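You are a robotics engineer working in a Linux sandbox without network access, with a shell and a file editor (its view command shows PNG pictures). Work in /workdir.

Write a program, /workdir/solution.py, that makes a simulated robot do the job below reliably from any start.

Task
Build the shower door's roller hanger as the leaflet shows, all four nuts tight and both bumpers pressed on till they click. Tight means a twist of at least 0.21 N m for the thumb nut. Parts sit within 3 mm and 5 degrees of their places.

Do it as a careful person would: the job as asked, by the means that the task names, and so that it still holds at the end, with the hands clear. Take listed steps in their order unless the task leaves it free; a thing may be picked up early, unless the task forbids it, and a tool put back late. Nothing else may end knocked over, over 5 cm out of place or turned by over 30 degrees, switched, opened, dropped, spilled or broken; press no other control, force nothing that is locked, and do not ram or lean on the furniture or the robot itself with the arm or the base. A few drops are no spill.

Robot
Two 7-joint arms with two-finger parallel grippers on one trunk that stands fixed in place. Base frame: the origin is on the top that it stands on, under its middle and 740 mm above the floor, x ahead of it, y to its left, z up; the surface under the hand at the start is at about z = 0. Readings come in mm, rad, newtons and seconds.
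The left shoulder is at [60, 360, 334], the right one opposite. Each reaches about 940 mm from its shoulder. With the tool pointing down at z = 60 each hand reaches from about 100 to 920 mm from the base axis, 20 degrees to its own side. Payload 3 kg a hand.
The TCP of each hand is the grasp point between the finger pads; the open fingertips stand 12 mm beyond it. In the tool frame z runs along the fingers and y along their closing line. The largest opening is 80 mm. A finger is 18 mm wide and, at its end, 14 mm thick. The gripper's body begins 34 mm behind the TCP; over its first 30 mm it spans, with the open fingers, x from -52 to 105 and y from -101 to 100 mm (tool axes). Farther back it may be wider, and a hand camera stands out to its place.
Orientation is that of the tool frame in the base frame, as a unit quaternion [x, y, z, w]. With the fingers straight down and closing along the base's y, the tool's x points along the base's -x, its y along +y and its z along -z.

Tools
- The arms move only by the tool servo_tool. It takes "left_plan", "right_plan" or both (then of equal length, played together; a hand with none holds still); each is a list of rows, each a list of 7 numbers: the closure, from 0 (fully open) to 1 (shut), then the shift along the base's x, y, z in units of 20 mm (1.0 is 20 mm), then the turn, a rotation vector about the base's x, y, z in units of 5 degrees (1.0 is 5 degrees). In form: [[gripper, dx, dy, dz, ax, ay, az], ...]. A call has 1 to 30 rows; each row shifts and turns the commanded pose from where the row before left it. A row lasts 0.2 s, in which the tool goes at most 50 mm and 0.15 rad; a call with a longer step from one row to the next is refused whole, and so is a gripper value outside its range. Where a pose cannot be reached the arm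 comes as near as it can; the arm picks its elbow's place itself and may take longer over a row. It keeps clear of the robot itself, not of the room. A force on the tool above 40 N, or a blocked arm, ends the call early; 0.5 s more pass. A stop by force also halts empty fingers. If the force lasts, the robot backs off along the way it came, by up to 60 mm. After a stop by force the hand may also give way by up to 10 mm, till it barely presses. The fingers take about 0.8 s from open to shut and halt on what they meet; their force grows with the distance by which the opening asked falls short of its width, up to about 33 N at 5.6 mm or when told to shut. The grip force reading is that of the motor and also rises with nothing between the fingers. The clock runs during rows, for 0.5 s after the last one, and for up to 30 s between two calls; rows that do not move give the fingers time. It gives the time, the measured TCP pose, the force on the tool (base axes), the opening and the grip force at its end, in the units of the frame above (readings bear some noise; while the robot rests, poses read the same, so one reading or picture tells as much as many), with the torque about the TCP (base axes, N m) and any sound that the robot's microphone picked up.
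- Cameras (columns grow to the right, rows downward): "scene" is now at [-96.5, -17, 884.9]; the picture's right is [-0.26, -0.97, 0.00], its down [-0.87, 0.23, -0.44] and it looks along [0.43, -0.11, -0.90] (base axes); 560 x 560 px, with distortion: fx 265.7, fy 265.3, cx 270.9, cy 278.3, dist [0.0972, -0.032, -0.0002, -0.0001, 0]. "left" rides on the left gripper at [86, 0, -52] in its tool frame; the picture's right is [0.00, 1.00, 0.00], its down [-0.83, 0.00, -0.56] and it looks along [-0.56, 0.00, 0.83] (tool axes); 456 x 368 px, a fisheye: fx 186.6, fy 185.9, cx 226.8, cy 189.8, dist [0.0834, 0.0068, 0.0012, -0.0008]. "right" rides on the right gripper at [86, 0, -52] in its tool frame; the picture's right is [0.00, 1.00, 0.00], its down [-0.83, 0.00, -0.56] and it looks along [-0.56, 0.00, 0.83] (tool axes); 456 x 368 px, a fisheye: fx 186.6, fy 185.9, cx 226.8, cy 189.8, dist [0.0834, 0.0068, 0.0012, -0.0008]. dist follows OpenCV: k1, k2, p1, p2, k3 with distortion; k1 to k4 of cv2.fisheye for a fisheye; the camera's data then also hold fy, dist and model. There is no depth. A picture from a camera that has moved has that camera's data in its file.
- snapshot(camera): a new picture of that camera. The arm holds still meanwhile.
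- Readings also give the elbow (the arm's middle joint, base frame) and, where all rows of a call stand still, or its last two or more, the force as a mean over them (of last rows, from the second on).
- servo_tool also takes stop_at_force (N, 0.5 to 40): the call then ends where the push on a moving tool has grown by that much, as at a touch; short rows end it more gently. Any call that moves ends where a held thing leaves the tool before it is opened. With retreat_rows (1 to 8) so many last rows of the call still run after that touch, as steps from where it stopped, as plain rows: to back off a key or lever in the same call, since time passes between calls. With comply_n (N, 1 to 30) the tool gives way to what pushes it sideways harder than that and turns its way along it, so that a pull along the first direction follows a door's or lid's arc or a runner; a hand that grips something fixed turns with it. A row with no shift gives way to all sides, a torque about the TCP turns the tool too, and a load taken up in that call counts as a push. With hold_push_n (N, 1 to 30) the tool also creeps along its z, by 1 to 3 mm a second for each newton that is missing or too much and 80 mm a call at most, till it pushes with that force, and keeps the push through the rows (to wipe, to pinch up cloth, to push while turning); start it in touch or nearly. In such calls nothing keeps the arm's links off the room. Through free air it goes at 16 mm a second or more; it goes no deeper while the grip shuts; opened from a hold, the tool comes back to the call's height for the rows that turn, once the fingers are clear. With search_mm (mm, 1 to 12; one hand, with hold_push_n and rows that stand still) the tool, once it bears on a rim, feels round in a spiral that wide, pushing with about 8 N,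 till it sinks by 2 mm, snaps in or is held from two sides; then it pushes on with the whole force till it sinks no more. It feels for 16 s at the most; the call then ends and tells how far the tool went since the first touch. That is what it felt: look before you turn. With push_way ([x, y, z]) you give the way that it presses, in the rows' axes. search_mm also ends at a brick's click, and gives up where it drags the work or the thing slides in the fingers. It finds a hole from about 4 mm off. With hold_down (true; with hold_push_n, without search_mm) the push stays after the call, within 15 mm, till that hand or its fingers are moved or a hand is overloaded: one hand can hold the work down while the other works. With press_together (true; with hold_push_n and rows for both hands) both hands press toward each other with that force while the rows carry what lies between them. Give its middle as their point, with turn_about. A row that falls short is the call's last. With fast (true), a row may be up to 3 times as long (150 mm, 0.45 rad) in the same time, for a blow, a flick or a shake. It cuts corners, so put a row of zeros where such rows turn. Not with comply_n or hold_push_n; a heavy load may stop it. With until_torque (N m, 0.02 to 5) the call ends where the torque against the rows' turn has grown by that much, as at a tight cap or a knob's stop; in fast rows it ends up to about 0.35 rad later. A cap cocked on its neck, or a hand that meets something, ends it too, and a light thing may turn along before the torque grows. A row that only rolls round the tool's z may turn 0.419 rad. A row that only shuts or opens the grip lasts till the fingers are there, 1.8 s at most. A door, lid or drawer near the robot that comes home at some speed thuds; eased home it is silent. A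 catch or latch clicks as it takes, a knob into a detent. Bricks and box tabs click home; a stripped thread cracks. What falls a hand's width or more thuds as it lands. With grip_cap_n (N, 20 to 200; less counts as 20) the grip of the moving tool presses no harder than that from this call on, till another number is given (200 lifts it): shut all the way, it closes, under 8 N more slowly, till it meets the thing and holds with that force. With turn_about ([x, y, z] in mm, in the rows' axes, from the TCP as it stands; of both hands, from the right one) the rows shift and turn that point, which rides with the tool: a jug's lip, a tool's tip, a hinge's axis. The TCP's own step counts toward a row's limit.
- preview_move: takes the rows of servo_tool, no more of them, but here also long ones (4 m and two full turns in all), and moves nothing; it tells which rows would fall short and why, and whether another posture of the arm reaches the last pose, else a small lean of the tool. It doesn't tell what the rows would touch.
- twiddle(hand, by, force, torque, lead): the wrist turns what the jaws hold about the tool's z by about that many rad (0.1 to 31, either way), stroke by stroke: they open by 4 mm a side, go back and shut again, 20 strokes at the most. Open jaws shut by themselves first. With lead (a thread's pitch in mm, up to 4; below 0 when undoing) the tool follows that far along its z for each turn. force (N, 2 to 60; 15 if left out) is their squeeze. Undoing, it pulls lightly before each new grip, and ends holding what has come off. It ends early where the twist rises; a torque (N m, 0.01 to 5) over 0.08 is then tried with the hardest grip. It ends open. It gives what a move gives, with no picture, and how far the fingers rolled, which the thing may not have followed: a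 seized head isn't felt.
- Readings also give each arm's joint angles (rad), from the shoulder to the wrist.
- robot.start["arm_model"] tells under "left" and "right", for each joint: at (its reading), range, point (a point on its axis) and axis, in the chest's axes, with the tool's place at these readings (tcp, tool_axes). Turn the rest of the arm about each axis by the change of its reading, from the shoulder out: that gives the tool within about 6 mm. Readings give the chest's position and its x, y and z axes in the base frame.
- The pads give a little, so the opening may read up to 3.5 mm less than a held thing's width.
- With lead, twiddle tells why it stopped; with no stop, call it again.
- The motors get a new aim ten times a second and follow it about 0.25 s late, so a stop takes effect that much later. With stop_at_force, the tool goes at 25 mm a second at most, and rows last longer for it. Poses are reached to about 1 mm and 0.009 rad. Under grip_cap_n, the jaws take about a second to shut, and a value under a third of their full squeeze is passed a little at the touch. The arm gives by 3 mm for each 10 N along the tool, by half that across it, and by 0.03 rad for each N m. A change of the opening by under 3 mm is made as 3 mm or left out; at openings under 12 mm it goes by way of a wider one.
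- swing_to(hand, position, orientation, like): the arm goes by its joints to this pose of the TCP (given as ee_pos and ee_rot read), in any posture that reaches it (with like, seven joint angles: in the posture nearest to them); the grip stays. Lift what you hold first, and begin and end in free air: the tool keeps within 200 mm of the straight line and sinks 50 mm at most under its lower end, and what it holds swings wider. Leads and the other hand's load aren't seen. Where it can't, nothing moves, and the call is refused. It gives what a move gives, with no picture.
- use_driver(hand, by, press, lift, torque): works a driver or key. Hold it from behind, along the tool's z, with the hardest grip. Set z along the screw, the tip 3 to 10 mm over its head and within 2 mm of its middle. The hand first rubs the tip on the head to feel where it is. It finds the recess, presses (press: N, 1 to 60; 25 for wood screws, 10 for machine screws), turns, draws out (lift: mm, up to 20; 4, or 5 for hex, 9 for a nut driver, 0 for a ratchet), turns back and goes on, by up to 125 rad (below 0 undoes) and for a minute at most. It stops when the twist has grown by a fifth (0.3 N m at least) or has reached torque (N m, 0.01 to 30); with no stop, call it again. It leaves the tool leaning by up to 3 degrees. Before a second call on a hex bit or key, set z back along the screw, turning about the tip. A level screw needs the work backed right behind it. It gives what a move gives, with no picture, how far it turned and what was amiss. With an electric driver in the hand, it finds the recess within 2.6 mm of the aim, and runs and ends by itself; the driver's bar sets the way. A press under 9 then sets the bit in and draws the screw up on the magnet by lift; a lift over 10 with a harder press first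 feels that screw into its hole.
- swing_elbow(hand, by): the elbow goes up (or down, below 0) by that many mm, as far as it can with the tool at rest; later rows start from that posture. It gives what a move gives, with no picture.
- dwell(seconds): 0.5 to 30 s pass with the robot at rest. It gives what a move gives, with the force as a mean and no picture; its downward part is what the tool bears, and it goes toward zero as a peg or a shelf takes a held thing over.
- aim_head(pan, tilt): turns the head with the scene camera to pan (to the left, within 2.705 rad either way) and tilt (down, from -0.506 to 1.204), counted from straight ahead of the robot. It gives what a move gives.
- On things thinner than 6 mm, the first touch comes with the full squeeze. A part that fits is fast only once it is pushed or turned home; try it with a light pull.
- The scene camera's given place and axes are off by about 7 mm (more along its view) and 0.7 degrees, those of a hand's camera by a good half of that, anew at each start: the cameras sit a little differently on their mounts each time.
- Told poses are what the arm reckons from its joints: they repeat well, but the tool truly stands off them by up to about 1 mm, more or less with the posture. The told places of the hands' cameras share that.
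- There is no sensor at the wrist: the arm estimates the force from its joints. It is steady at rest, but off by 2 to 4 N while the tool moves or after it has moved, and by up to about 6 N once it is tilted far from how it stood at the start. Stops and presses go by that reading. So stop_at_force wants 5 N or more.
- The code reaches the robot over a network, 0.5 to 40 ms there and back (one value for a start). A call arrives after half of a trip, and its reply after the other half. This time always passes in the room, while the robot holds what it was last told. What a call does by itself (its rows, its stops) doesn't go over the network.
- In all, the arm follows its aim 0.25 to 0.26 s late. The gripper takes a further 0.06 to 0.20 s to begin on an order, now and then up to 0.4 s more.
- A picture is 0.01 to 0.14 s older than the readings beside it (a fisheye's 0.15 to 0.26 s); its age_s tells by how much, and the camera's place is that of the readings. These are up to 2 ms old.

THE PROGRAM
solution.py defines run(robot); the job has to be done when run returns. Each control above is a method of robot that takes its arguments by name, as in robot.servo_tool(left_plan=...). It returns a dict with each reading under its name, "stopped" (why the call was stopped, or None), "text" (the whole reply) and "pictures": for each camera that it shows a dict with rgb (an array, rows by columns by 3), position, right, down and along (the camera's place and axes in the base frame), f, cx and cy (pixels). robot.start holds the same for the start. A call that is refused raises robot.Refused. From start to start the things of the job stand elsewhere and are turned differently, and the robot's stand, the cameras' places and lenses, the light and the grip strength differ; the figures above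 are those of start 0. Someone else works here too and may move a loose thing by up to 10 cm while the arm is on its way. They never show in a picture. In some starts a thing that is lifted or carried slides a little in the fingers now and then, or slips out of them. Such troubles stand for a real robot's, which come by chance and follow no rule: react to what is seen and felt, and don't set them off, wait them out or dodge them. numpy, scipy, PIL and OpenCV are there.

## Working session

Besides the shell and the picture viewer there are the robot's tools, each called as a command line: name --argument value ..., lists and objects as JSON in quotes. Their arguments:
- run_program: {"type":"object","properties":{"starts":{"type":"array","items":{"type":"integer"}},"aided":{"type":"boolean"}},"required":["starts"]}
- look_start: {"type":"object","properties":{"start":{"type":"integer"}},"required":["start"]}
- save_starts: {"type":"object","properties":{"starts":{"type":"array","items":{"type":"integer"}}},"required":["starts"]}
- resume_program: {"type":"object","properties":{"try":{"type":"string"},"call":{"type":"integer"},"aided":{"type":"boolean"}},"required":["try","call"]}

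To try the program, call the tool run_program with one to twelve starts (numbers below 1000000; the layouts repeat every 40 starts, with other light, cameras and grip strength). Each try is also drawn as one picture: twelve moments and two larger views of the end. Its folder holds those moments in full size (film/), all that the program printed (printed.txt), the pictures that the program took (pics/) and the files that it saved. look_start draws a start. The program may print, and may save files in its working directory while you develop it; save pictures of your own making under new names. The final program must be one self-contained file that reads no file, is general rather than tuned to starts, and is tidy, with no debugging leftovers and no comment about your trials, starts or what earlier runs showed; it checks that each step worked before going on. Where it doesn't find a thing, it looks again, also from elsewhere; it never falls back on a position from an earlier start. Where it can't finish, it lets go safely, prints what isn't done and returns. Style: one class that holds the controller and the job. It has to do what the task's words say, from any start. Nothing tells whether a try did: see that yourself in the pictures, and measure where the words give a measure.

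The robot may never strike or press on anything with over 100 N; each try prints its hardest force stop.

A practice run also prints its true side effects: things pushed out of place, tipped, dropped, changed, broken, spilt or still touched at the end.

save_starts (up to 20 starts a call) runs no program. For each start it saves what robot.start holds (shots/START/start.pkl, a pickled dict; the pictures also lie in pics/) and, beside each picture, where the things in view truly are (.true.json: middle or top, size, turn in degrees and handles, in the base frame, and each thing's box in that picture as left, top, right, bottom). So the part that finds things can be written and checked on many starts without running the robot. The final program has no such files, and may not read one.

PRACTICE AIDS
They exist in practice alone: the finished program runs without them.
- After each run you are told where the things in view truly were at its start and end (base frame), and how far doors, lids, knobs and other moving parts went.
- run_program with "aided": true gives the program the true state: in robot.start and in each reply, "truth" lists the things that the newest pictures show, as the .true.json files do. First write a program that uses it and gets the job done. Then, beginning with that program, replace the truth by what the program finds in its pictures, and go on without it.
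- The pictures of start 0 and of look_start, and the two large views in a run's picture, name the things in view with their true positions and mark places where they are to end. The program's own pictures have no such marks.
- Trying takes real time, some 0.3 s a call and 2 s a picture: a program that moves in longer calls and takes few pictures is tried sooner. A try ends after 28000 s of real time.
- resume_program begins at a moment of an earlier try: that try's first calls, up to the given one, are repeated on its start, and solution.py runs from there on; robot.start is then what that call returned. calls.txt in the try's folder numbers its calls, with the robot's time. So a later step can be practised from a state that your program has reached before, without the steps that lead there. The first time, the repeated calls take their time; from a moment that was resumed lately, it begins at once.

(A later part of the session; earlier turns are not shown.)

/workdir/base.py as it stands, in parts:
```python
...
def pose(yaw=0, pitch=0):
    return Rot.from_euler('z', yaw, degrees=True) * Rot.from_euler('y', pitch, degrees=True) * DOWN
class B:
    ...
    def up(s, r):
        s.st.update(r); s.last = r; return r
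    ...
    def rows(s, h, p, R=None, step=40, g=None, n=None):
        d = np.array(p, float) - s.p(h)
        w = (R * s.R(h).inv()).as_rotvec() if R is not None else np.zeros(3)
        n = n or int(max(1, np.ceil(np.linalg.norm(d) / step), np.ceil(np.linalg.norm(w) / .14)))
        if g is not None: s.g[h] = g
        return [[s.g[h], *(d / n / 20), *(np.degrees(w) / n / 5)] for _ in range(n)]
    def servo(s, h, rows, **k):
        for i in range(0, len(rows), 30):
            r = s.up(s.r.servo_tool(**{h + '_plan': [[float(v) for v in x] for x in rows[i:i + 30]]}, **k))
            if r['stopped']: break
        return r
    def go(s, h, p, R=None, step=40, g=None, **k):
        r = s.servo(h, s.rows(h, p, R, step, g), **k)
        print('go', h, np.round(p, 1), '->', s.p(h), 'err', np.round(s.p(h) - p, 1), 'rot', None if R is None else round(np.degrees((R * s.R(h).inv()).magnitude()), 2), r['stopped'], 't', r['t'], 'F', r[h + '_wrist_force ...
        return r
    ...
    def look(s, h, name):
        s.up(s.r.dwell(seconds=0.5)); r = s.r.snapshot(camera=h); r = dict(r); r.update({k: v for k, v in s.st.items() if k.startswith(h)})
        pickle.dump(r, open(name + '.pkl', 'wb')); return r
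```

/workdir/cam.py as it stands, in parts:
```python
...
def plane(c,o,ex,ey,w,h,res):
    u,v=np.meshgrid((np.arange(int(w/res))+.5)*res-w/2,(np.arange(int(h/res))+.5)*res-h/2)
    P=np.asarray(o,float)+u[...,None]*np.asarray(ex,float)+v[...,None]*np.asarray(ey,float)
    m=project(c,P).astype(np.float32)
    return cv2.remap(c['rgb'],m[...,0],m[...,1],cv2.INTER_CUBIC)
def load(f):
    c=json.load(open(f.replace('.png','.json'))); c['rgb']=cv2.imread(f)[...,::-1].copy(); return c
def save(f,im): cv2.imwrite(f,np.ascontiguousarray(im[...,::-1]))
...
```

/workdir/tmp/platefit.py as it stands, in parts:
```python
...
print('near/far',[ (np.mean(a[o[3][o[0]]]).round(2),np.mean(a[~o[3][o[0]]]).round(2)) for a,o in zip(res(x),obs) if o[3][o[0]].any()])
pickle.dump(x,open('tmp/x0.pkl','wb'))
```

```bash
cd /workdir; grep -v "^go" runs/007_start0/printed.txt | grep -E "LEAN|^\[4|^\[1|^\[2|touch|stop" | sed "s/'truth'.*//" | cut -c1-330; grep "^go" runs/007_start0/printed.txt | sed -n 16,32p | cut -c1-150; sed -i "s/^L=lambda.*/L=lambda n,h='left': pickle.load(open(f'runs\/007_start0\/{n}.pkl','rb'))['pictures'][h]/; s/^names=.*/names=[f'plate{i}' for i in range(13)]/; s/^V=\[L.*/V=[L(n) for n in names]; np.set_printoptions(suppress=True,linewidth=150)/" tmp/platefit.py; python3 tmp/platefit.py | tail -3
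python3 -c "
from cam import *
L=lambda n,h='left': pickle.load(open(f'runs/007_start0/{n}.pkl','rb'))['pictures'][h]
def zoom(c,P,w=50,n=220):
    P=np.array(P,float); d=P-c['position']; d/=np.linalg.norm(d); ex=-np.array(c['right']); ex-=d*(ex@d); ex/=np.linalg.norm(ex); ey=np.cross(d,ex)
    return plane(c,P,ex,ey,w,w,w/n-1e-9)
r1=np.hstack([zoom(L(f'bump{i}{a}'),(234,-221,9)) for a in 'ab' for i in range(3)])
r2=np.hstack([cv2.resize(L(n,'scene')['rgb'],(440,440)) for n in ('roomL','mid','roomR')])
r3=np.hstack([cv2.resize(L(n)['rgb'][::-1,::-1],(440,355)) for n in ('pole0','pole1','bump2b')])
save('tmp/a.png',np.vstack([r1,r2,r3]))
"
```

```text
LEAN 0 [400.1 520.1  12.3] [0.05, -0.24, 0.11]
stopped in row 12 (left hand): the force on the tool changed by as much as was asked; the commanded pose now lies on the row's line, as far along as the tool got
LEAN -30 [400.  520.1  15.1] [-0.2, -0.05, -0.08]
LEAN -40 [400.  520.2  24. ] [-0.04, 0.23, 0.09]
LEAN -50 [400.  519.7  41.4] [0.07, 0.05, -0.17]
LEAN -60 [399.2 519.9  59.9] [0.18, 0.27, 0.04]
LEAN 30 [400.1 519.9  15. ] [0.0, -0.28, 0.16]
LEAN 40 [400.6 520.2  15.2] [-0.05, -0.51, 0.14]
LEAN 45 [399.3 520.7  14.8] [0.12, -0.39, 0.07]
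LEAN 50 [400.7 520.7  14.6] [-0.04, -0.24, 0.28]
LEAN 60 [400.  520.1  22. ] [0.15, -0.33, 0.12]
[42, -250, 15] {'stopped': None, 'text': 'left hand would fall short: row 1, 2 (row 1: the arm would meet the other arm; short by 100.0 mm and 0.279 rad; no clear posture reaches the last pose from here)', 'left hand would fall short': 'row 1, 2 (row 1: the arm would meet the other arm; short by 100.0 mm and 0.279 rad; no clear 
[157, -286, 15] {'stopped': None, 'text': 'left hand would fall short: row 1, 2 (row 1: the arm would meet the other arm; short by 76.0 mm and 0.209 rad; no clear posture reaches the last pose from here)', 'left hand would fall short': 'row 1, 2 (row 1: the arm would meet the other arm; short by 76.0 mm and 0.209 rad; no clear p
[206, -469, 15] {'stopped': None, 'text': 'left hand would fall short: row 1, 2 (row 1: the arm would meet the other arm; short by 166.0 mm and 0.367 rad; no clear posture reaches the last pose from here)', 'left hand would fall short': 'row 1, 2 (row 1: the arm would meet the other arm; short by 166.0 mm and 0.367 rad; no clear
[200, 300, 15] {'stopped': None, 'text': "left hand would fall short: row 1, 2 (row 1: the arm would meet the robot's body; short by 127.0 mm and 0.89 rad; no clear posture reaches the last pose from here)", 'left hand would fall short': "row 1, 2 (row 1: the arm would meet the robot's body; short by 127.0 mm and 0.89 rad; no cl
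go left [ 330 -100  120] -> [329.8 -99.7 120.5] err [-0.2  0.3  0.5] rot 0.51 None t 53.3 F [-1.7, 2.2, -0.1]
go left [ 234 -221   80] -> [ 233.1 -220.9   79.7] err [-0.9  0.1 -0.3] rot 0.42 None t 54.9 F [-1.7, 2.0, 1.0]
go left [ 234 -221   30] -> [ 235.  -221.3   29.9] err [ 1.  -0.3 -0.1] rot 0.22 None t 55.8 F [-1.4, 0.0, 1.0]
go left [ 189.9 -275.4   40. ] -> [ 194.7 -268.5   38.8] err [ 4.8  6.9 -1.2] rot 0.14 None t 57.7 F [-0.1, 2.2, 0.2]
go left [ 234 -221   80] -> [ 214.7 -245.    59.9] err [-19.3 -24.  -20.1] rot 44.68 None t 60.6 F [-1.8, -0.7, 0.4]
go left [ 234 -221   30] -> [ 214.7 -245.1   59.8] err [-19.3 -24.1  29.8] rot 44.68 None t 61.3 F [-1.8, -0.7, 0.4]
go left [ 288.4 -265.1   40. ] -> [ 214.7 -245.    59.8] err [-73.7  20.1  19.8] rot 44.68 None t 63.0 F [-1.8, -0.6, 0.4]
go left [ 234 -221   80] -> [ 233.4 -221.4   79.9] err [-0.6 -0.4 -0.1] rot 0.3 None t 68.0 F [-1.4, 0.1, 0.4]
go left [ 234 -221   30] -> [ 234.3 -221.2   30.3] err [ 0.3 -0.2  0.3] rot 0.15 None t 68.9 F [-2.0, 0.1, 0.2]
go left [ 179.6 -176.9   40. ] -> [ 179.7 -177.1   40. ] err [ 0.1 -0.2  0. ] rot 0.39 None t 70.8 F [-0.1, 0.2, -0.4]
go left [250   0 200] -> [ 2.506e+02 -2.000e-01  1.997e+02] err [ 0.6 -0.2 -0.3] rot 0.54 None t 73.9 F [-2.5, -0.2, -0.8]
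go left [250  50 250] -> [249.7  50.4 250.5] err [-0.3  0.4  0.5] rot 0.3 None t 76.8 F [-2.1, 0.3, -2.6]
go left [ 50 130 250] -> [ 50.4 130.2 249.6] err [ 0.4  0.2 -0.4] rot 0.49 None t 79.8 F [-2.2, 1.0, -1.7]
go left [250  50 250] -> [249.3  49.4 249.6] err [-0.7 -0.6 -0.4] rot 0.26 None t 82.7 F [-2.3, 2.1, 0.8]
go left [400 300 250] -> [400.6 300.9 249.5] err [ 0.6  0.9 -0.5] rot 0.34 None t 85.6 F [-2.7, 1.0, -1.2]
go left [400 520 120] -> [399.6 520.3 120.6] err [-0.4  0.3  0.6] rot 0.47 None t 87.5 F [0.1, -1.7, -0.2]
go left [400 520 120] -> [399.9 519.5 120.1] err [-0.1 -0.5  0.1] rot 0.47 None t 88.7 F [-2.2, -1.0, -0.3]
[329.59 -49.95  -0.    55.95 119.86  14.51   4.53  -0.16  -1.74  -2.05   5.77  -0.2    0.16   0.18] 0.136
[np.float64(0.12), np.float64(0.13), np.float64(0.16), np.float64(0.12), np.float64(0.17), np.float64(0.11), np.float64(0.14), np.float64(0.11), np.float64(0.12), np.float64(0.11), np.float64(0.1), np.float64(0.19), np.float64(0.25)]
near/far [(np.float64(-0.03), np.float64(0.04)), (np.float64(-0.28), np.float64(0.1)), (np.float64(0.12), np.float64(-0.01))]
```

View /workdir/tmp/a.png

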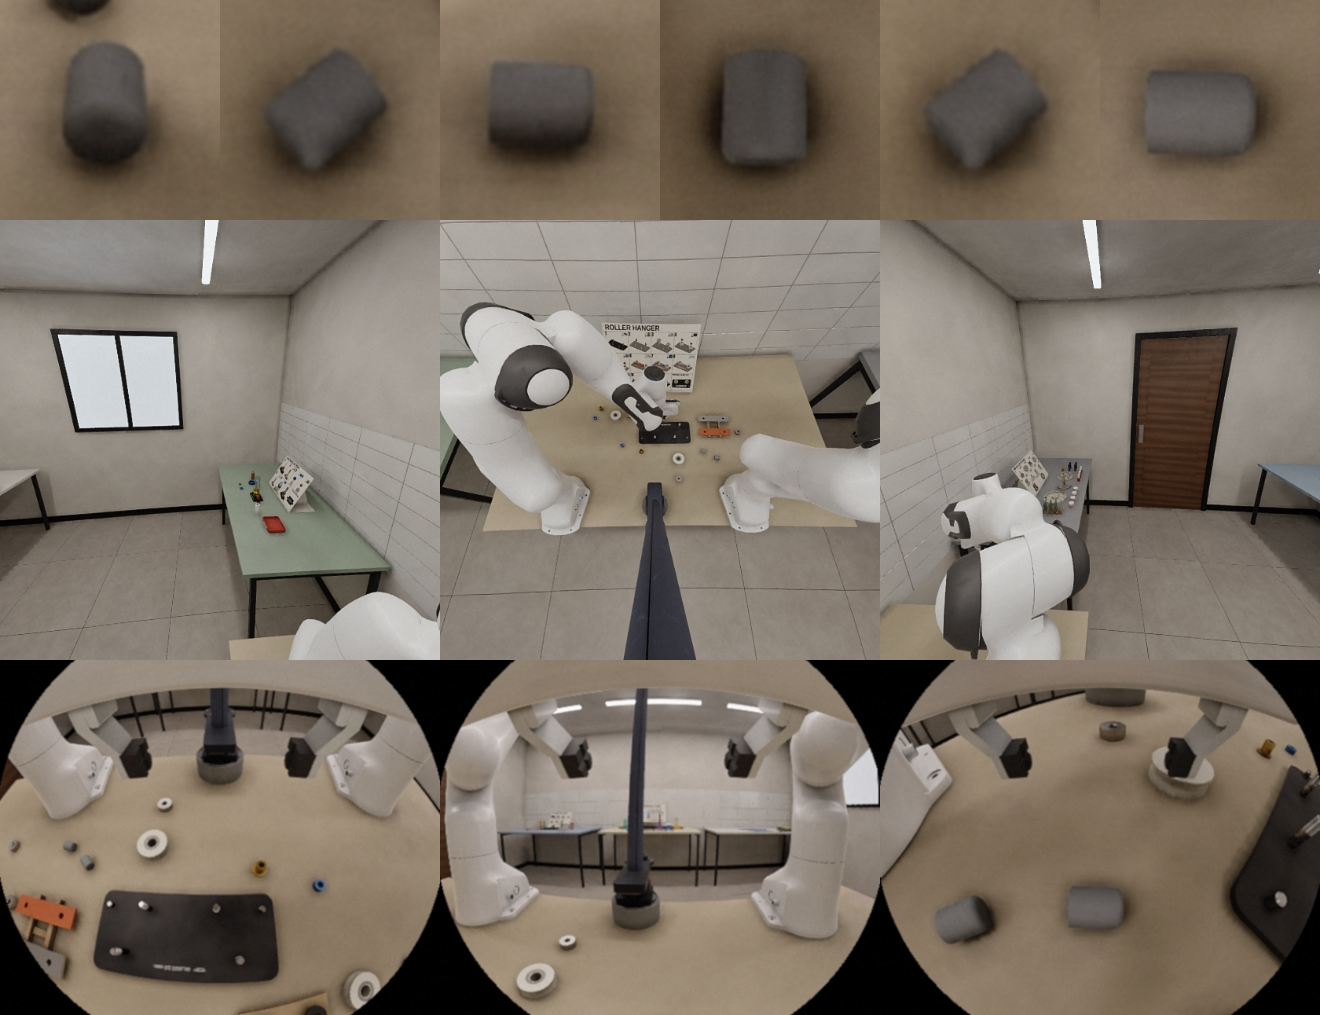

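```bash
cd /workdir; python3 -c "
from cam import *
L=lambda n,h='left': pickle.load(open(f'runs/007_start0/{n}.pkl','rb'))['pictures'][h]
ims=[]
for c in (L('mid','scene'),L('pole0')):
    im=plane(c,[50,0,0],[0,-1,0],[-1,0,0],1100,400,1)
    for k in range(-500,501,50):
        x=550-k; cv2.line(im,(x,0),(x,8),(255,0,0)); cv2.putText(im,str(k),(x-10,20),0,.35,(255,0,0))
    for k in range(-150,250,50):
        y=250-k; cv2.line(im,(0,y),(8,y),(255,0,0)); cv2.putText(im,str(k),(10,y+4),0,.35,(255,0,0))
    for y in (190,910): cv2.circle(im,(y,190),80,(255,0,0)); cv2.circle(im,(y,190),2,(255,0,0))
    cv2.circle(im,(550,250),50,(255,0,0))
    ims.append(im)
save('tmp/a.png',np.vstack(ims))
"
```

```text
(no output)
```

View /workdir/tmp/a.png

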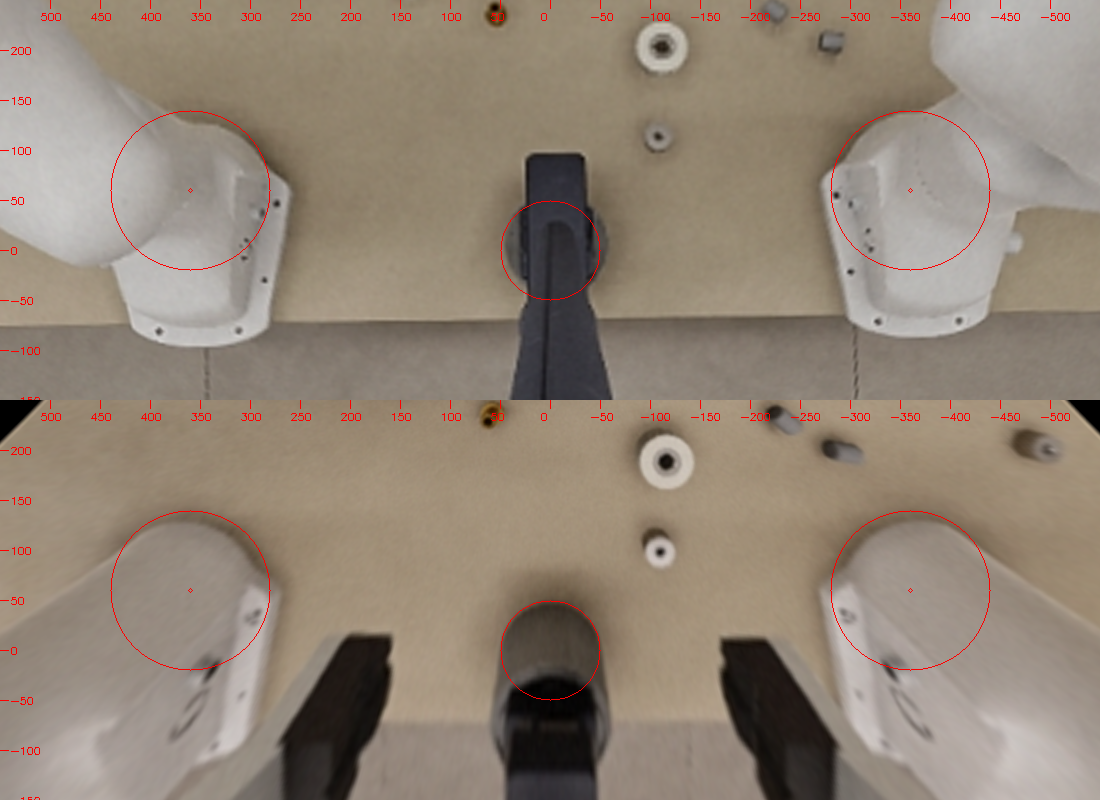

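```bash
cd /workdir; cat > tmp/studs.py <<'E'
import sys; sys.path.insert(0,'/workdir')
from cam import *
from scipy.spatial.transform import Rotation as Rot
np.set_printoptions(suppress=True)
x=pickle.load(open('tmp/x0.pkl','rb')); print(x)
def corr(c,d):
    M=np.stack([c['right'],c['down'],c['along']],1); M=Rot.from_matrix(M).as_matrix()
    c=dict(c); c['position']=c['position']+M@d[:3]; M=M@Rot.from_rotvec(np.array(d[3:6])/100).as_matrix()
    c['right'],c['down'],c['along']=M.T; return c
L=lambda n,r='007': corr(pickle.load(open(f'runs/{r}_start0/{n}.pkl','rb'))['pictures']['left'],x[8:])
R=np.array([[np.cos(x[2]),-np.sin(x[2])],[np.sin(x[2]),np.cos(x[2])]])
def side(c,xy,zc=24,w=30,h=56,res=.125):
    d=np.r_[xy-c['position'][:2],0]; d/=np.linalg.norm(d); ex=np.cross(d,[0,0,1])
    im=plane(c,[*xy,zc],ex,[0,0,-1],w,h,res).copy()
    for z in range(0,52,5):
        y=int((zc+h/2-z)/res); cv2.line(im,(0,y),(25,y),(255,255,0)); cv2.putText(im,str(z),(26,y+4),0,.4,(255,255,0))
    for u in (-4,0,4): cv2.line(im,(int((w/2+u)/res),0),(int((w/2+u)/res),20),(255,0,0))
    return im
def top(c,xy,z,w=30,res=.125):
    im=plane(c,[*xy,z],[0,-1,0],[-1,0,0],w,w,res).copy(); n=int(w/res/2)
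    cv2.circle(im,(n,n),int(4/res),(255,0,0)); cv2.circle(im,(n,n),1,(255,0,0)); return im
W=lambda a,b: x[:2]+R@[a,b]
r1=[side(L('plate6'),W(26,70)),side(L('plate6'),W(-34,-45)),side(L('plate5'),W(-34,-103)),side(L('plate5'),W(-34,-45)),side(L('plate5'),W(26,-70))]
r2=[top(L('plate9'),W(26,70),44),top(L('plate10'),W(26,-70),44),top(L('plate11'),W(-34,-45),38),top(L('plate12'),W(-34,45),38),top(L('plate2'),W(-34,103),16)]
save('tmp/a.png',np.vstack([np.hstack(r1),np.hstack(r2)]))
E
python3 tmp/studs.py
```

```text
[329.59207536 -49.95364705  -0.00031165  55.95234854 119.86480402
  14.50692615   4.52813418  -0.15806389  -1.7411935   -2.05265305
   5.76842346  -0.20482757   0.16364386   0.176478  ]
```

View /workdir/tmp/a.png

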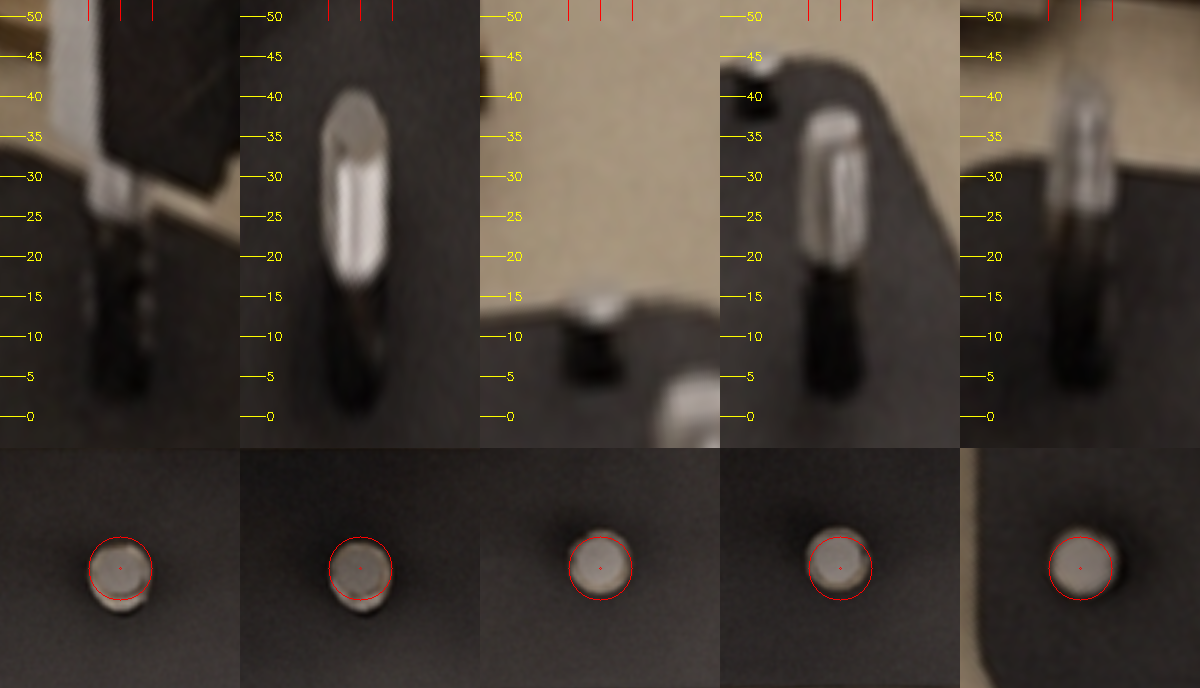

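```bash
cd /workdir; cat >> base.py <<'E'
    def fine(s, h, p, R, tol=.3, n=5):
        for i in range(n):
            e = np.array(p) - s.p(h)
            if np.abs(e[:2]).max() < tol and abs(e[2]) < .6: break
            s.servo(h, s.rows(h, p, R, n=1) + [[s.g[h],0,0,0,0,0,0]])
        print('fine', i, (s.p(h) - p).round(1))
    def say(s, tag, h='left'):
        r = s.last
        extra = [l for l in r['text'].split('\n') if not l.startswith(('left_', 'right_', 'chest', 'head', 't:', 'left joints', 'right joints'))]
        print(tag, 't', r['t'], s.p(h), 'F', r[h + '_wrist_force'], 'T', r[h + '_ft_torque'], 'w', r[h + '_gripper_width'], 'gf', r[h + '_grasp_force'], r['stopped'], extra, [k for k in r if not k.startswith(('left_','right_','chest','head','t','left joints','pictures','stopped'))])
    def grip(s, h, w, **k):
        s.g[h] = 1 - w / 80; s.servo(h, [[s.g[h],0,0,0,0,0,0]], **k); s.say('grip %g' % w, h)
    def near(s, name, p):
        T = [t for t in s.last.get('truth', []) if t['name'] == name]
        if T: t = min(T, key=lambda t: np.linalg.norm(np.array(t['centre'][:2]) - p[:2])); print('   truth', name, t['centre'], t['yaw'], t['tilt']); return t
E
cat > ex5.py <<'E'
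def run(robot):
    b = B(robot); h='left'
    b.go('right', [60, -840, 300], pose(-90))
    b.go(h, [400, 150, 250], pose())
    def pick(name,p,z,w,R):
        b.go(h,[*p,90],R,g=1-(w+16)/80); b.look(h,'x'); t=b.near(name,p); p=t['centre'][:2]
        b.go(h,[*p,z+18],R); b.fine(h,[*p,z+18],R); b.look(h,name+'_pre'); b.go(h,[*p,z],R); b.grip(h,0); b.go(h,[*p,90],R)
    def put(name,p,z0,z1,w,R,off=(0,0)):
        p=np.array(p)+off
        b.go(h,[*p,90],R); b.go(h,[*p,z0+3],R); b.fine(h,[*p,z0+3],R); b.look(h,name+'_over'); b.near(name,p)
        n=int((z0+3-z1)/3)+1
        b.servo(h,[[1,0,0,(z1-z0-3)/n/20,0,0,0]]*n,stop_at_force=6); b.say('down')
    def done(name,p,w,R):
        b.grip(h,w+12); b.go(h,[*p,75],R); b.look(h,name+'_done'); b.near(name,p)
    S=[355.6,20]; R=pose(0)
    pick('axle bush',[237,57],20,15,R); put('axle bush',S,64,23,15,R); done('axle bush',S,15,R)
    pick('door roller',[423,183],14,50,R); put('door roller',S,58,20,50,R); done('door roller',S,50,R)
    pick('thick washer',[435,107],29,27,R); put('thick washer',S,55,34,27,R); done('thick washer',S,27,R)
    pick('thumb nut',[465,-104],14,28,R); put('thumb nut',S,58,45,28,R); b.look(h,'nut_on'); b.near('thumb nut',S)
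    for i in range(4):
        b.up(robot.twiddle(hand=h,by=20,torque=0.3,lead=1.25)); b.say('twiddle'); b.look(h,f'nut_tw{i}'); b.near('thumb nut',S); print(b.st['left_joint angles'])
    b.go(h,[*b.p(h)[:2],90],R); b.look(h,'end')
    b.go(h,[400,50,250],pose(-90)); b.go('right',[400,-500,300],pose(0)); b.go('right', [380, -220, 250], pose(90,-56)); b.look('right','hand_back')
E
cat base.py ex5.py > solution.py
```

```text
(no output)
```

run_program --starts '[0]' --aided true

```text
start 0: the program ran to its end; ended at 334 s after 109 calls; force stops 0; side effects: none; picture: runs/008_start0/film.png
truly, at the start (base frame, mm): gasket strip middle [325.0, -281.0, 14.0], turned -91.0 degrees; clamp bar middle [395.0, -283.0, 15.0], turned -91.0 degrees; axle bush middle [465.0, 257.0, 10.0], turned -117.0 degrees; door roller middle [423.0, 183.0, 8.0], turned 113.0 degrees; thick washer middle [435.0, 107.0, 21.0], turned -84.0 degrees; pane sleeve middle [414.0, 282.0, 5.0], turned 167.0 degrees; axle bush middle [237.0, 57.0, 10.0], turned -16.0 degrees; door roller middle [197.0, -107.0, 8.0], turned 2.0 degrees; thick washer middle [441.0, 47.0, 21.0], turned -84.0 degrees; pane sleeve middle [268.0, 146.0, 5.0], turned -109.0 degrees; thumb nut middle [327.0, -389.0, 6.0], turned 104.0 degrees; thumb nut middle [465.0, -104.0, 6.0], turned -98.0 degrees; end bumper middle [201.0, -277.0, 9.0], turned 81.0 degrees; thumb nut middle [206.0, -469.0, 6.0], turned 0.0 degrees; thumb nut middle [110.0, -103.0, 6.0], turned -27.0 degrees; end bumper middle [234.0, -221.0, 9.0], turned 51.0 degrees
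truly, at the end (base frame, mm): gasket strip middle [325.0, -281.0, 14.0], turned -91.0 degrees; clamp bar middle [395.0, -283.0, 15.0], turned -91.0 degrees; door roller middle [353.0, 24.0, 19.0], turned 113.0 degrees; thick washer middle [354.0, 24.0, 30.0], turned -83.0 degrees; pane sleeve middle [414.0, 282.0, 5.0], turned 167.0 degrees; door roller middle [197.0, -107.0, 8.0], turned 2.0 degrees; thick washer middle [441.0, 47.0, 21.0], turned -84.0 degrees; pane sleeve middle [268.0, 146.0, 5.0], turned -109.0 degrees; thumb nut middle [327.0, -389.0, 6.0], turned 104.0 degrees; thumb nut middle [354.0, 24.0, 39.0], turned -112.0 degrees; end bumper middle [201.0, -277.0, 9.0], turned 81.0 degrees; thumb nut middle [110.0, -103.0, 6.0], turned -27.0 degrees; end bumper middle [234.0, -221.0, 9.0], turned 51.0 degrees; hanger plate middle [329.0, -46.0, 22.0], turned -89.0 degrees; peg block middle [438.0, 77.0, 12.0], turned -84.0 degrees; plate rest middle [360.0, -282.0, 6.0], turned -91.0 degrees
   90.] -> [ 464.5 -104.3   90.1] err [-0.5 -0.3  0.1] rot 0.62 None t 73.1 F [-1.5, 1.6, -0.5]
go left [355.6  20.   90. ] -> [356.1  21.   90.6] err [0.5 1.  0.6] rot 0.11 None t 74.8 F [-1.4, 0.1, -1.6]
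go left [355.6  20.   61. ] -> [355.3  19.3  61. ] err [-0.3 -0.7  0. ] rot 0.16 None t 75.5 F [-1.2, -0.3, -0.4]
fine 3 [0.1 0.2 0.1]
   truth thumb nut [355.0, 20.0, 53.0] -98.0 1
down t 80.5 [355.6  20.3  54.3] F [-1.9, 2.2, 0.1] T [-0.12, -0.28, 0.17] w 26.6 gf 33.3 stopped in row 4 (left hand): the force on the tool changed by as much as was asked; the commanded pose now lies on the row's line, as far along as the tool got ["stopped in row 4 (left hand): the force on the tool changed by as much as was asked; the commanded pose now lies on the row's line, as far along as the tool got"] []
   truth thumb nut [356.0, 20.0, 46.0] -102.0 0
twiddle t 145.8 [354.6  21.1  50.8] F [-1.6, 1.0, 0.5] T [0.17, -0.36, -0.12] w 41.7 gf 0.0 None ['fingers rolled: 20.001', 'strokes: 7'] ['fingers rolled', 'strokes']
   truth thumb nut [355.0, 21.0, 42.0] -171.0 0
[-0.192, 0.585, 0.89, 2.461, -1.052, 0.518, -2.707]
twiddle t 208.2 [352.5  23.3  49.2] F [-1.3, 1.4, -0.5] T [-0.06, -0.36, 0.19] w 41.7 gf 0.0 None ['fingers rolled: 16.406', 'strokes: 6'] ['fingers rolled', 'strokes']
   truth thumb nut [353.0, 24.0, 39.0] -32.0 0
[-0.257, 0.632, 0.946, 2.463, -1.126, 0.557, -3.381]
twiddle t 258.6 [353.7  23.8  49.3] F [-2.1, -0.9, -1.7] T [0.09, -0.44, 0.15] w 41.5 gf 0.0 the twist at the wrist rose to the torque asked for ['fingers rolled: 4.992', 'strokes: 6', 'stopped: the twist at the wrist rose to the torque asked for'] ['fingers rolled', 'strokes']
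   truth thumb nut [353.0, 24.0, 39.0] -110.0 0
[0.565, 0.342, 0.234, 2.545, -0.295, 0.274, 0.478]
twiddle t 322.8 [353.6  24.5  53.6] F [-0.9, -0.4, -0.4] T [0.01, -0.31, 0.03] w 41.7 gf 0.0 None ['fingers rolled: 16.93', 'strokes: 6'] ['fingers rolled', 'strokes']
   truth thumb nut [354.0, 24.0, 39.0] -112.0 0
[-0.269, 0.62, 0.958, 2.466, -1.087, 0.559, -3.335]
go left [353.6  24.4  90. ] -> [353.4  23.7  65.5] err [ -0.2  -0.7 -24.5] rot 51.08 None t 325.2 F [-1.6, 1.3, 0.0]
go left [400  50 250] -> [353.1  23.7  66.4] err [ -46.9  -26.3 -183.6] rot 140.57 None t 326.9 F [-0.2, -0.4, -0.9]
go right [ 400 -500  300] -> [ 399.9 -498.3  300.4] err [-0.1  1.7  0.4] rot 0.26 None t 330.0 F [0.1, 0.4, -1.6]
go right [ 380 -220  250] -> [ 380.2 -221.   249.5] err [ 0.2 -1.  -0.5] rot 0.03 None t 333.1 F [1.3, -0.9, -2.6]
```

```bash
cd /workdir; grep -v "^go" $(ls -d runs/*/ | tail -1)printed.txt | cut -c1-520
```

```text
   truth axle bush [237.0, 57.0, 10.0] -16.0 0
fine 4 [ 0.7 -0.4 -0.8]
grip 0 t 17.3 [237.6  57.7  20.8] F [-2.2, 2.1, 0.6] T [-0.25, -0.25, 0.14] w 13.9 gf 32.7 None [] []
fine 3 [-0.2  0.   0.5]
   truth axle bush [354.0, 20.0, 57.0] -16.0 0
down t 25.2 [355.6  20.   63.4] F [0.0, -0.6, -1.7] T [0.03, -0.4, -0.03] w 13.9 gf 33.1 stopped in row 4 (left hand): the force on the tool changed by as much as was asked; the commanded pose now lies on the row's line, as far along as the tool got ["stopped in row 4 (left hand): the force on the tool changed by as much as was asked; the commanded pose now lies on the row's line, as far along as the tool got"] []
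grip 27 t 26.1 [354.7  20.2  63.6] F [-0.2, 1.6, -0.6] T [-0.1, -0.21, -0.01] w 26.8 gf 0.0 None [] []
   truth axle bush [356.0, 20.0, 18.0] -17.0 0
   truth door roller [423.0, 183.0, 8.0] 113.0 0
fine 0 [ 0.1  0.1 -0.3]
grip 0 t 34.6 [423.4 183.1  13.6] F [-1.9, 0.1, -0.1] T [0.07, -0.51, 0.11] w 49.4 gf 32.7 None [] []
fine 4 [0.5 0.4 0.6]
   truth door roller [356.0, 20.0, 56.0] 113.0 0
down t 46.6 [356.   20.   24.5] F [-3.0, 0.9, 1.8] T [0.03, -0.53, 0.17] w 49.4 gf 32.9 stopped in row 14 (left hand): the force on the tool changed by as much as was asked; the commanded pose now lies on the row's line, as far along as the tool got ["stopped in row 14 (left hand): the force on the tool changed by as much as was asked; the commanded pose now lies on the row's line, as far along as the tool got"] []
grip 62 t 47.5 [356.   20.   24.5] F [-2.9, 1.2, 1.3] T [0.05, -0.53, 0.18] w 62.2 gf 0.1 None [] []
   truth door roller [356.0, 20.0, 19.0] 113.0 0
   truth thick washer [435.0, 107.0, 21.0] -84.0 0
fine 0 [ 0.2 -0.1  0.4]
grip 0 t 55.8 [434.3 106.8  28.6] F [0.2, 1.1, 1.2] T [-0.12, -0.21, 0.08] w 25.8 gf 33.2 None [] []
fine 1 [ 0.3  0.1 -0.4]
   truth thick washer [356.0, 20.0, 49.0] -84.0 1
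down t 62.7 [356.   19.7  39.1] F [-0.1, 1.9, 1.8] T [-0.06, -0.02, 0.21] w 25.8 gf 33.1 stopped in row 9 (left hand): the force on the tool changed by as much as was asked; the commanded pose now lies on the row's line, as far along as the tool got ["stopped in row 9 (left hand): the force on the tool changed by as much as was asked; the commanded pose now lies on the row's line, as far along as the tool got"] []
grip 39 t 63.6 [356.   19.7  39.1] F [-0.7, 0.1, 1.2] T [0.07, -0.11, 0.19] w 38.9 gf 0.0 None [] []
   truth thick washer [356.0, 20.0, 31.0] -84.0 0
   truth thumb nut [465.0, -104.0, 6.0] -98.0 0
fine 0 [-0.1 -0.2  0.1]
grip 0 t 72.2 [ 465.3 -104.2   14. ] F [-0.6, 0.9, 1.0] T [-0.17, -0.06, 0.27] w 26.8 gf 33.6 None [] []
fine 3 [0.1 0.2 0.1]
   truth thumb nut [355.0, 20.0, 53.0] -98.0 1
down t 80.5 [355.6  20.3  54.3] F [-1.9, 2.2, 0.1] T [-0.12, -0.28, 0.17] w 26.6 gf 33.3 stopped in row 4 (left hand): the force on the tool changed by as much as was asked; the commanded pose now lies on the row's line, as far along as the tool got ["stopped in row 4 (left hand): the force on the tool changed by as much as was asked; the commanded pose now lies on the row's line, as far along as the tool got"] []
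   truth thumb nut [356.0, 20.0, 46.0] -102.0 0
twiddle t 145.8 [354.6  21.1  50.8] F [-1.6, 1.0, 0.5] T [0.17, -0.36, -0.12] w 41.7 gf 0.0 None ['fingers rolled: 20.001', 'strokes: 7'] ['fingers rolled', 'strokes']
   truth thumb nut [355.0, 21.0, 42.0] -171.0 0
[-0.192, 0.585, 0.89, 2.461, -1.052, 0.518, -2.707]
twiddle t 208.2 [352.5  23.3  49.2] F [-1.3, 1.4, -0.5] T [-0.06, -0.36, 0.19] w 41.7 gf 0.0 None ['fingers rolled: 16.406', 'strokes: 6'] ['fingers rolled', 'strokes']
   truth thumb nut [353.0, 24.0, 39.0] -32.0 0
[-0.257, 0.632, 0.946, 2.463, -1.126, 0.557, -3.381]
twiddle t 258.6 [353.7  23.8  49.3] F [-2.1, -0.9, -1.7] T [0.09, -0.44, 0.15] w 41.5 gf 0.0 the twist at the wrist rose to the torque asked for ['fingers rolled: 4.992', 'strokes: 6', 'stopped: the twist at the wrist rose to the torque asked for'] ['fingers rolled', 'strokes']
   truth thumb nut [353.0, 24.0, 39.0] -110.0 0
[0.565, 0.342, 0.234, 2.545, -0.295, 0.274, 0.478]
twiddle t 322.8 [353.6  24.5  53.6] F [-0.9, -0.4, -0.4] T [0.01, -0.31, 0.03] w 41.7 gf 0.0 None ['fingers rolled: 16.93', 'strokes: 6'] ['fingers rolled', 'strokes']
   truth thumb nut [354.0, 24.0, 39.0] -112.0 0
[-0.269, 0.62, 0.958, 2.466, -1.087, 0.559, -3.335]
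```

```bash
cd /workdir; grep -n -B3 -m1 twiddle runs/008_start0/calls.txt; cat > ex6.py <<'E'
import time
def run(robot):
    b = B(robot); h='left'; S=[355.6,20]
    b.g[h]=1
    def roll(a,step,lead=0,still=0,**k):
        n=int(np.ceil(abs(a)/step)); d=a/n
        r=b.servo(h,[[b.g[h],0,0,d*lead/(2*np.pi)/20,0,0,np.degrees(d)/5]]*n+[[b.g[h],0,0,0,0,0,0]]*still,**k); b.say('roll %.2f'%a); print('     q',b.st['left_joint angles']); return r
    def truth():
        r=robot.snapshot(camera=h); b.last=r; b.near('thumb nut',S); b.near('hanger plate',S)
    b.grip(h,0,grip_cap_n=20)
    roll(-3.4,.41,1.25,until_torque=.2)
    for i in range(9):
        b.grip(h,36); roll(4.1,.41); b.grip(h,0)
        r=roll(-4.1,.41,1.25,until_torque=.2) if i<6 else roll(-4.1,.15,1.25,until_torque=.12)
        if i%3==0 or r['stopped']: truth()
        if r['stopped']: break
    b.grip(h,36); roll(1,.41); b.grip(h,0)
    for i in range(10):
        roll(-.1,.05,still=2)
        if i%3==2: truth()
    b.grip(h,36); b.grip(h,0)
    for i in range(6):
        roll(.04,.04,still=2)
    truth()
E
cat base.py ex6.py > solution.py; sed -i 's/ and abs(e\[2\]) < .6: break/ and abs(e[2]) < .6: break/' base.py
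```

```text
87-87 80.5 s servo_tool
88-88 81.5 s dwell
89-89 81.5 s snapshot
90:90 145.8 s twiddle
```

resume_program --try "runs/008_start0" --call 89 --aided true

```text
start 0: the program ran to its end; ended at 128 s after 37 calls; force stops 0; side effects: dh clamp nut0 is still touched; picture: runs/009_start0/film.png
truly, at the start (base frame, mm): gasket strip middle [325.0, -281.0, 14.0], turned -91.0 degrees; clamp bar middle [395.0, -283.0, 15.0], turned -91.0 degrees; axle bush middle [465.0, 257.0, 10.0], turned -117.0 degrees; door roller middle [423.0, 183.0, 8.0], turned 113.0 degrees; thick washer middle [435.0, 107.0, 21.0], turned -84.0 degrees; pane sleeve middle [414.0, 282.0, 5.0], turned 167.0 degrees; axle bush middle [237.0, 57.0, 10.0], turned -16.0 degrees; door roller middle [197.0, -107.0, 8.0], turned 2.0 degrees; thick washer middle [441.0, 47.0, 21.0], turned -84.0 degrees; pane sleeve middle [268.0, 146.0, 5.0], turned -109.0 degrees; thumb nut middle [327.0, -389.0, 6.0], turned 104.0 degrees; thumb nut middle [465.0, -104.0, 6.0], turned -98.0 degrees; end bumper middle [201.0, -277.0, 9.0], turned 81.0 degrees; thumb nut middle [206.0, -469.0, 6.0], turned 0.0 degrees; thumb nut middle [110.0, -103.0, 6.0], turned -27.0 degrees; end bumper middle [234.0, -221.0, 9.0], turned 51.0 degrees
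truly, at the end (base frame, mm): gasket strip middle [325.0, -281.0, 14.0], turned -91.0 degrees; clamp bar middle [395.0, -283.0, 15.0], turned -91.0 degrees; door roller middle [355.0, 20.0, 19.0], turned 113.0 degrees; thick washer middle [355.0, 20.0, 31.0], turned -83.0 degrees; pane sleeve middle [414.0, 282.0, 5.0], turned 167.0 degrees; door roller middle [197.0, -107.0, 8.0], turned 2.0 degrees; thick washer middle [441.0, 47.0, 21.0], turned -84.0 degrees; pane sleeve middle [268.0, 146.0, 5.0], turned -109.0 degrees; thumb nut middle [327.0, -389.0, 6.0], turned 104.0 degrees; thumb nut middle [355.0, 21.0, 44.0], turned -45.0 degrees; end bumper middle [201.0, -277.0, 9.0], turned 81.0 degrees; thumb nut middle [110.0, -103.0, 6.0], turned -27.0 degrees; end bumper middle [234.0, -221.0, 9.0], turned 51.0 degrees; hanger plate middle [329.0, -50.0, 22.0], turned -89.0 degrees; peg block middle [438.0, 77.0, 12.0], turned -84.0 degrees; leaflet middle [661.0, 6.0, 133.0], turned -93.0 degrees
0.10 t 110.7 [354.4  20.3  51.4] F [-1.7, 1.0, -1.2] T [0.05, -0.44, -0.06] w 27.4 gf 18.9 None [] []
     q [0.028, 0.463, 0.696, 2.489, -0.817, 0.405, -0.545]
roll -0.10 t 112.0 [354.4  20.3  51.4] F [-0.1, 1.3, 0.7] T [-0.11, -0.21, -0.15] w 27.4 gf 18.8 None [] []
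     q [-0.009, 0.478, 0.728, 2.484, -0.852, 0.421, -0.616]
roll -0.10 t 113.3 [354.3  20.3  51.3] F [-1.7, 0.4, 0.0] T [0.11, -0.36, -0.11] w 27.4 gf 19.0 None [] []
     q [-0.026, 0.485, 0.744, 2.482, -0.869, 0.429, -0.709]
   truth thumb nut [355.0, 21.0, 44.0] -36.0 0
roll -0.10 t 114.6 [354.3  20.4  51.3] F [-0.8, 0.2, 1.0] T [0.07, -0.23, 0.01] w 27.4 gf 18.6 None [] []
     q [-0.042, 0.494, 0.759, 2.48, -0.887, 0.436, -0.798]
roll -0.10 t 115.9 [354.3  20.4  51.3] F [-1.6, 1.2, -0.6] T [-0.07, -0.25, 0.02] w 27.4 gf 18.6 None [] []
     q [-0.059, 0.501, 0.773, 2.478, -0.902, 0.443, -0.888]
roll -0.10 t 117.2 [354.2  20.4  51.3] F [-2.9, 0.7, 0.8] T [-0.03, -0.45, 0.02] w 27.4 gf 19.2 None [] []
     q [-0.075, 0.51, 0.787, 2.477, -0.918, 0.452, -0.976]
   truth thumb nut [355.0, 21.0, 44.0] -53.0 0
roll -0.10 t 118.5 [354.2  20.5  51.3] F [-2.4, 0.5, -0.4] T [-0.18, -0.23, 0.04] w 27.4 gf 19.1 None [] []
     q [-0.091, 0.518, 0.801, 2.475, -0.934, 0.459, -1.068]
grip 36 t 119.9 [354.2  20.5  51.2] F [-2.3, 0.6, -0.5] T [-0.18, -0.25, 0.07] w 36.4 gf 0.0 None [] []
grip 0 t 121.2 [354.2  20.5  51.2] F [-2.1, 0.4, -0.4] T [-0.15, -0.23, 0.05] w 27.4 gf 19.5 None [] []
roll 0.04 t 122.3 [354.2  20.5  51.2] F [-1.5, 0.7, 0.1] T [-0.24, -0.15, 0.06] w 27.4 gf 19.1 None [] []
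     q [-0.084, 0.515, 0.794, 2.475, -0.927, 0.457, -1.03]
roll 0.04 t 123.4 [354.2  20.5  51.2] F [0.1, -1.1, 0.8] T [-0.05, -0.01, 0.07] w 27.4 gf 19.4 None [] []
     q [-0.075, 0.511, 0.789, 2.477, -0.92, 0.452, -0.993]
roll 0.04 t 124.5 [354.3  20.4  51.2] F [0.0, 0.2, 1.0] T [-0.1, -0.07, 0.05] w 27.4 gf 18.9 None [] []
     q [-0.07, 0.508, 0.782, 2.477, -0.913, 0.449, -0.96]
roll 0.04 t 125.6 [354.3  20.4  51.2] F [-2.1, 1.1, 1.1] T [-0.18, -0.23, 0.07] w 27.4 gf 19.0 None [] []
     q [-0.061, 0.503, 0.775, 2.477, -0.906, 0.445, -0.925]
roll 0.04 t 126.7 [354.3  20.4  51.2] F [-1.1, 1.3, 2.0] T [-0.13, -0.19, 0.02] w 27.4 gf 18.8 None [] []
     q [-0.054, 0.499, 0.77, 2.478, -0.897, 0.442, -0.89]
roll 0.04 t 127.8 [354.3  20.4  51.2] F [-3.2, 0.2, 0.6] T [-0.06, -0.35, -0.02] w 27.4 gf 19.0 None [] []
     q [-0.047, 0.496, 0.763, 2.478, -0.89, 0.438, -0.853]
   truth thumb nut [355.0, 21.0, 44.0] -45.0 0
```

```bash
cd /workdir; grep -v "^go" $(ls -d runs/*/ | tail -1)printed.txt | grep -v "^grip 36" | awk '/^     q/{n++; if(n>6) next} {print}' | cut -c1-190
```

```text
grip 0 t 82.8 [355.6  20.4  54.3] F [-1.8, 1.5, -0.4] T [-0.13, -0.3, 0.2] w 26.8 gf 20.3 None [] []
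roll -3.40 t 85.1 [354.9  20.8  53.8] F [-5.6, 2.0, 1.5] T [-0.06, -0.29, 0.23] w 26.7 gf 20.1 None [] []
     q [-0.227, 0.597, 0.925, 2.461, -1.045, 0.538, -1.81]
roll 4.10 t 89.4 [355.7  20.1  53.4] F [-2.6, 0.3, -0.3] T [0.07, -0.34, 0.25] w 35.7 gf 0.1 None [] []
     q [0.579, 0.335, 0.227, 2.532, -0.255, 0.297, 1.754]
grip 0 t 90.5 [355.3  20.6  53.1] F [-2.7, -0.2, -0.4] T [0.14, -0.41, 0.17] w 27.1 gf 19.1 None [] []
roll -4.10 t 93.0 [354.5  20.7  52.5] F [-6.6, 2.9, 0.0] T [0.03, -0.26, 0.15] w 27.1 gf 19.0 None [] []
     q [-0.22, 0.6, 0.922, 2.457, -1.049, 0.545, -1.819]
   truth thumb nut [355.0, 21.0, 45.0] -173.0 0
roll 4.10 t 97.0 [355.7  20.9  52.4] F [-0.7, 2.0, -0.7] T [-0.21, -0.16, -0.02] w 36.1 gf 0.2 None [] []
     q [0.585, 0.337, 0.222, 2.536, -0.25, 0.29, 1.747]
grip 0 t 98.1 [355.4  21.   52.3] F [-0.9, 4.7, 1.0] T [-0.2, -0.27, -0.02] w 27.4 gf 19.2 None [] []
roll -4.10 t 101.7 [353.9  20.3  51.7] F [-1.5, 3.3, 1.0] T [-0.13, -0.04, 0.0] w 27.4 gf 19.6 stopped in row 10 (left hand): the torque grew by the amount asked; the commanded pose is now t
     q [-0.094, 0.518, 0.805, 2.475, -0.932, 0.461, -1.072]
   truth thumb nut [355.0, 21.0, 44.0] -2.0 0
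roll 1.00 t 104.2 [354.4  20.1  51.6] F [-1.4, 0.7, -0.3] T [-0.04, -0.31, -0.14] w 36.4 gf 0.0 None [] []
     q [0.096, 0.436, 0.635, 2.496, -0.737, 0.38, -0.194]
grip 0 t 105.5 [354.7  20.2  51.5] F [0.9, -1.3, 0.2] T [0.06, -0.34, -0.1] w 27.4 gf 19.4 None [] []
roll -0.10 t 106.8 [354.6  20.2  51.5] F [0.8, 1.1, 0.3] T [-0.07, -0.56, -0.05] w 27.4 gf 18.9 None [] []
roll -0.10 t 108.1 [354.6  20.2  51.4] F [-1.0, 1.1, 0.4] T [-0.03, -0.33, 0.08] w 27.4 gf 18.8 None [] []
roll -0.10 t 109.4 [354.5  20.2  51.4] F [-0.5, 1.5, 0.2] T [-0.04, -0.3, 0.07] w 27.4 gf 18.9 None [] []
   truth thumb nut [355.0, 21.0, 44.0] -19.0 0
roll -0.10 t 110.7 [354.4  20.3  51.4] F [-1.7, 1.0, -1.2] T [0.05, -0.44, -0.06] w 27.4 gf 18.9 None [] []
roll -0.10 t 112.0 [354.4  20.3  51.4] F [-0.1, 1.3, 0.7] T [-0.11, -0.21, -0.15] w 27.4 gf 18.8 None [] []
roll -0.10 t 113.3 [354.3  20.3  51.3] F [-1.7, 0.4, 0.0] T [0.11, -0.36, -0.11] w 27.4 gf 19.0 None [] []
   truth thumb nut [355.0, 21.0, 44.0] -36.0 0
roll -0.10 t 114.6 [354.3  20.4  51.3] F [-0.8, 0.2, 1.0] T [0.07, -0.23, 0.01] w 27.4 gf 18.6 None [] []
roll -0.10 t 115.9 [354.3  20.4  51.3] F [-1.6, 1.2, -0.6] T [-0.07, -0.25, 0.02] w 27.4 gf 18.6 None [] []
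roll -0.10 t 117.2 [354.2  20.4  51.3] F [-2.9, 0.7, 0.8] T [-0.03, -0.45, 0.02] w 27.4 gf 19.2 None [] []
   truth thumb nut [355.0, 21.0, 44.0] -53.0 0
roll -0.10 t 118.5 [354.2  20.5  51.3] F [-2.4, 0.5, -0.4] T [-0.18, -0.23, 0.04] w 27.4 gf 19.1 None [] []
grip 0 t 121.2 [354.2  20.5  51.2] F [-2.1, 0.4, -0.4] T [-0.15, -0.23, 0.05] w 27.4 gf 19.5 None [] []
roll 0.04 t 122.3 [354.2  20.5  51.2] F [-1.5, 0.7, 0.1] T [-0.24, -0.15, 0.06] w 27.4 gf 19.1 None [] []
roll 0.04 t 123.4 [354.2  20.5  51.2] F [0.1, -1.1, 0.8] T [-0.05, -0.01, 0.07] w 27.4 gf 19.4 None [] []
roll 0.04 t 124.5 [354.3  20.4  51.2] F [0.0, 0.2, 1.0] T [-0.1, -0.07, 0.05] w 27.4 gf 18.9 None [] []
roll 0.04 t 125.6 [354.3  20.4  51.2] F [-2.1, 1.1, 1.1] T [-0.18, -0.23, 0.07] w 27.4 gf 19.0 None [] []
roll 0.04 t 126.7 [354.3  20.4  51.2] F [-1.1, 1.3, 2.0] T [-0.13, -0.19, 0.02] w 27.4 gf 18.8 None [] []
roll 0.04 t 127.8 [354.3  20.4  51.2] F [-3.2, 0.2, 0.6] T [-0.06, -0.35, -0.02] w 27.4 gf 19.0 None [] []
   truth thumb nut [355.0, 21.0, 44.0] -45.0 0
```

```bash
cd /workdir; cat > ex6.py <<'E'
def run(robot):
    b = B(robot); h='left'; S=[355.6,20]
    b.g[h]=1
    def roll(a,step,lead=0,still=0,**k):
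        n=int(np.ceil(abs(a)/step)); d=a/n
        return b.servo(h,[[b.g[h],0,0,d*lead/(2*np.pi)/20,0,0,np.degrees(d)/5]]*n+[[b.g[h],0,0,0,0,0,0]]*still,**k)
    def truth():
        r=robot.snapshot(camera=h); b.last=r; b.near('thumb nut',S); b.near('hanger plate',S)
    def stroke(a,step,lead,cap,back=True):
        if back: roll(a,.41)
        b.g[h]=1; b.servo(h,[[1,0,0,0,0,0,0]],grip_cap_n=cap)
        r1=roll(-a,step,lead,2); b.say('loaded'); b.g[h]=1-35/80; r2=b.servo(h,[[b.g[h],0,0,0,0,0,0]]*2)
        print('  TWIST',cap,(np.array(r1['left_ft_torque'])-r2['left_ft_torque']).round(2),(np.array(r1['left_wrist_force'])-r2['left_wrist_force']).round(1),b.p(h),b.st['left_joint angles'])
    b.g[h]=1
    stroke(4.2,.41,1.25,20,False)
    for i in range(8):
        stroke(5.2,.41,1.25,20)
        if i>=4: truth()
    for cap in (20,20,27,200,200):
        stroke(.6,.1,0,cap); truth()
E
cat base.py ex6.py > solution.py
```

```text
(no output)
```

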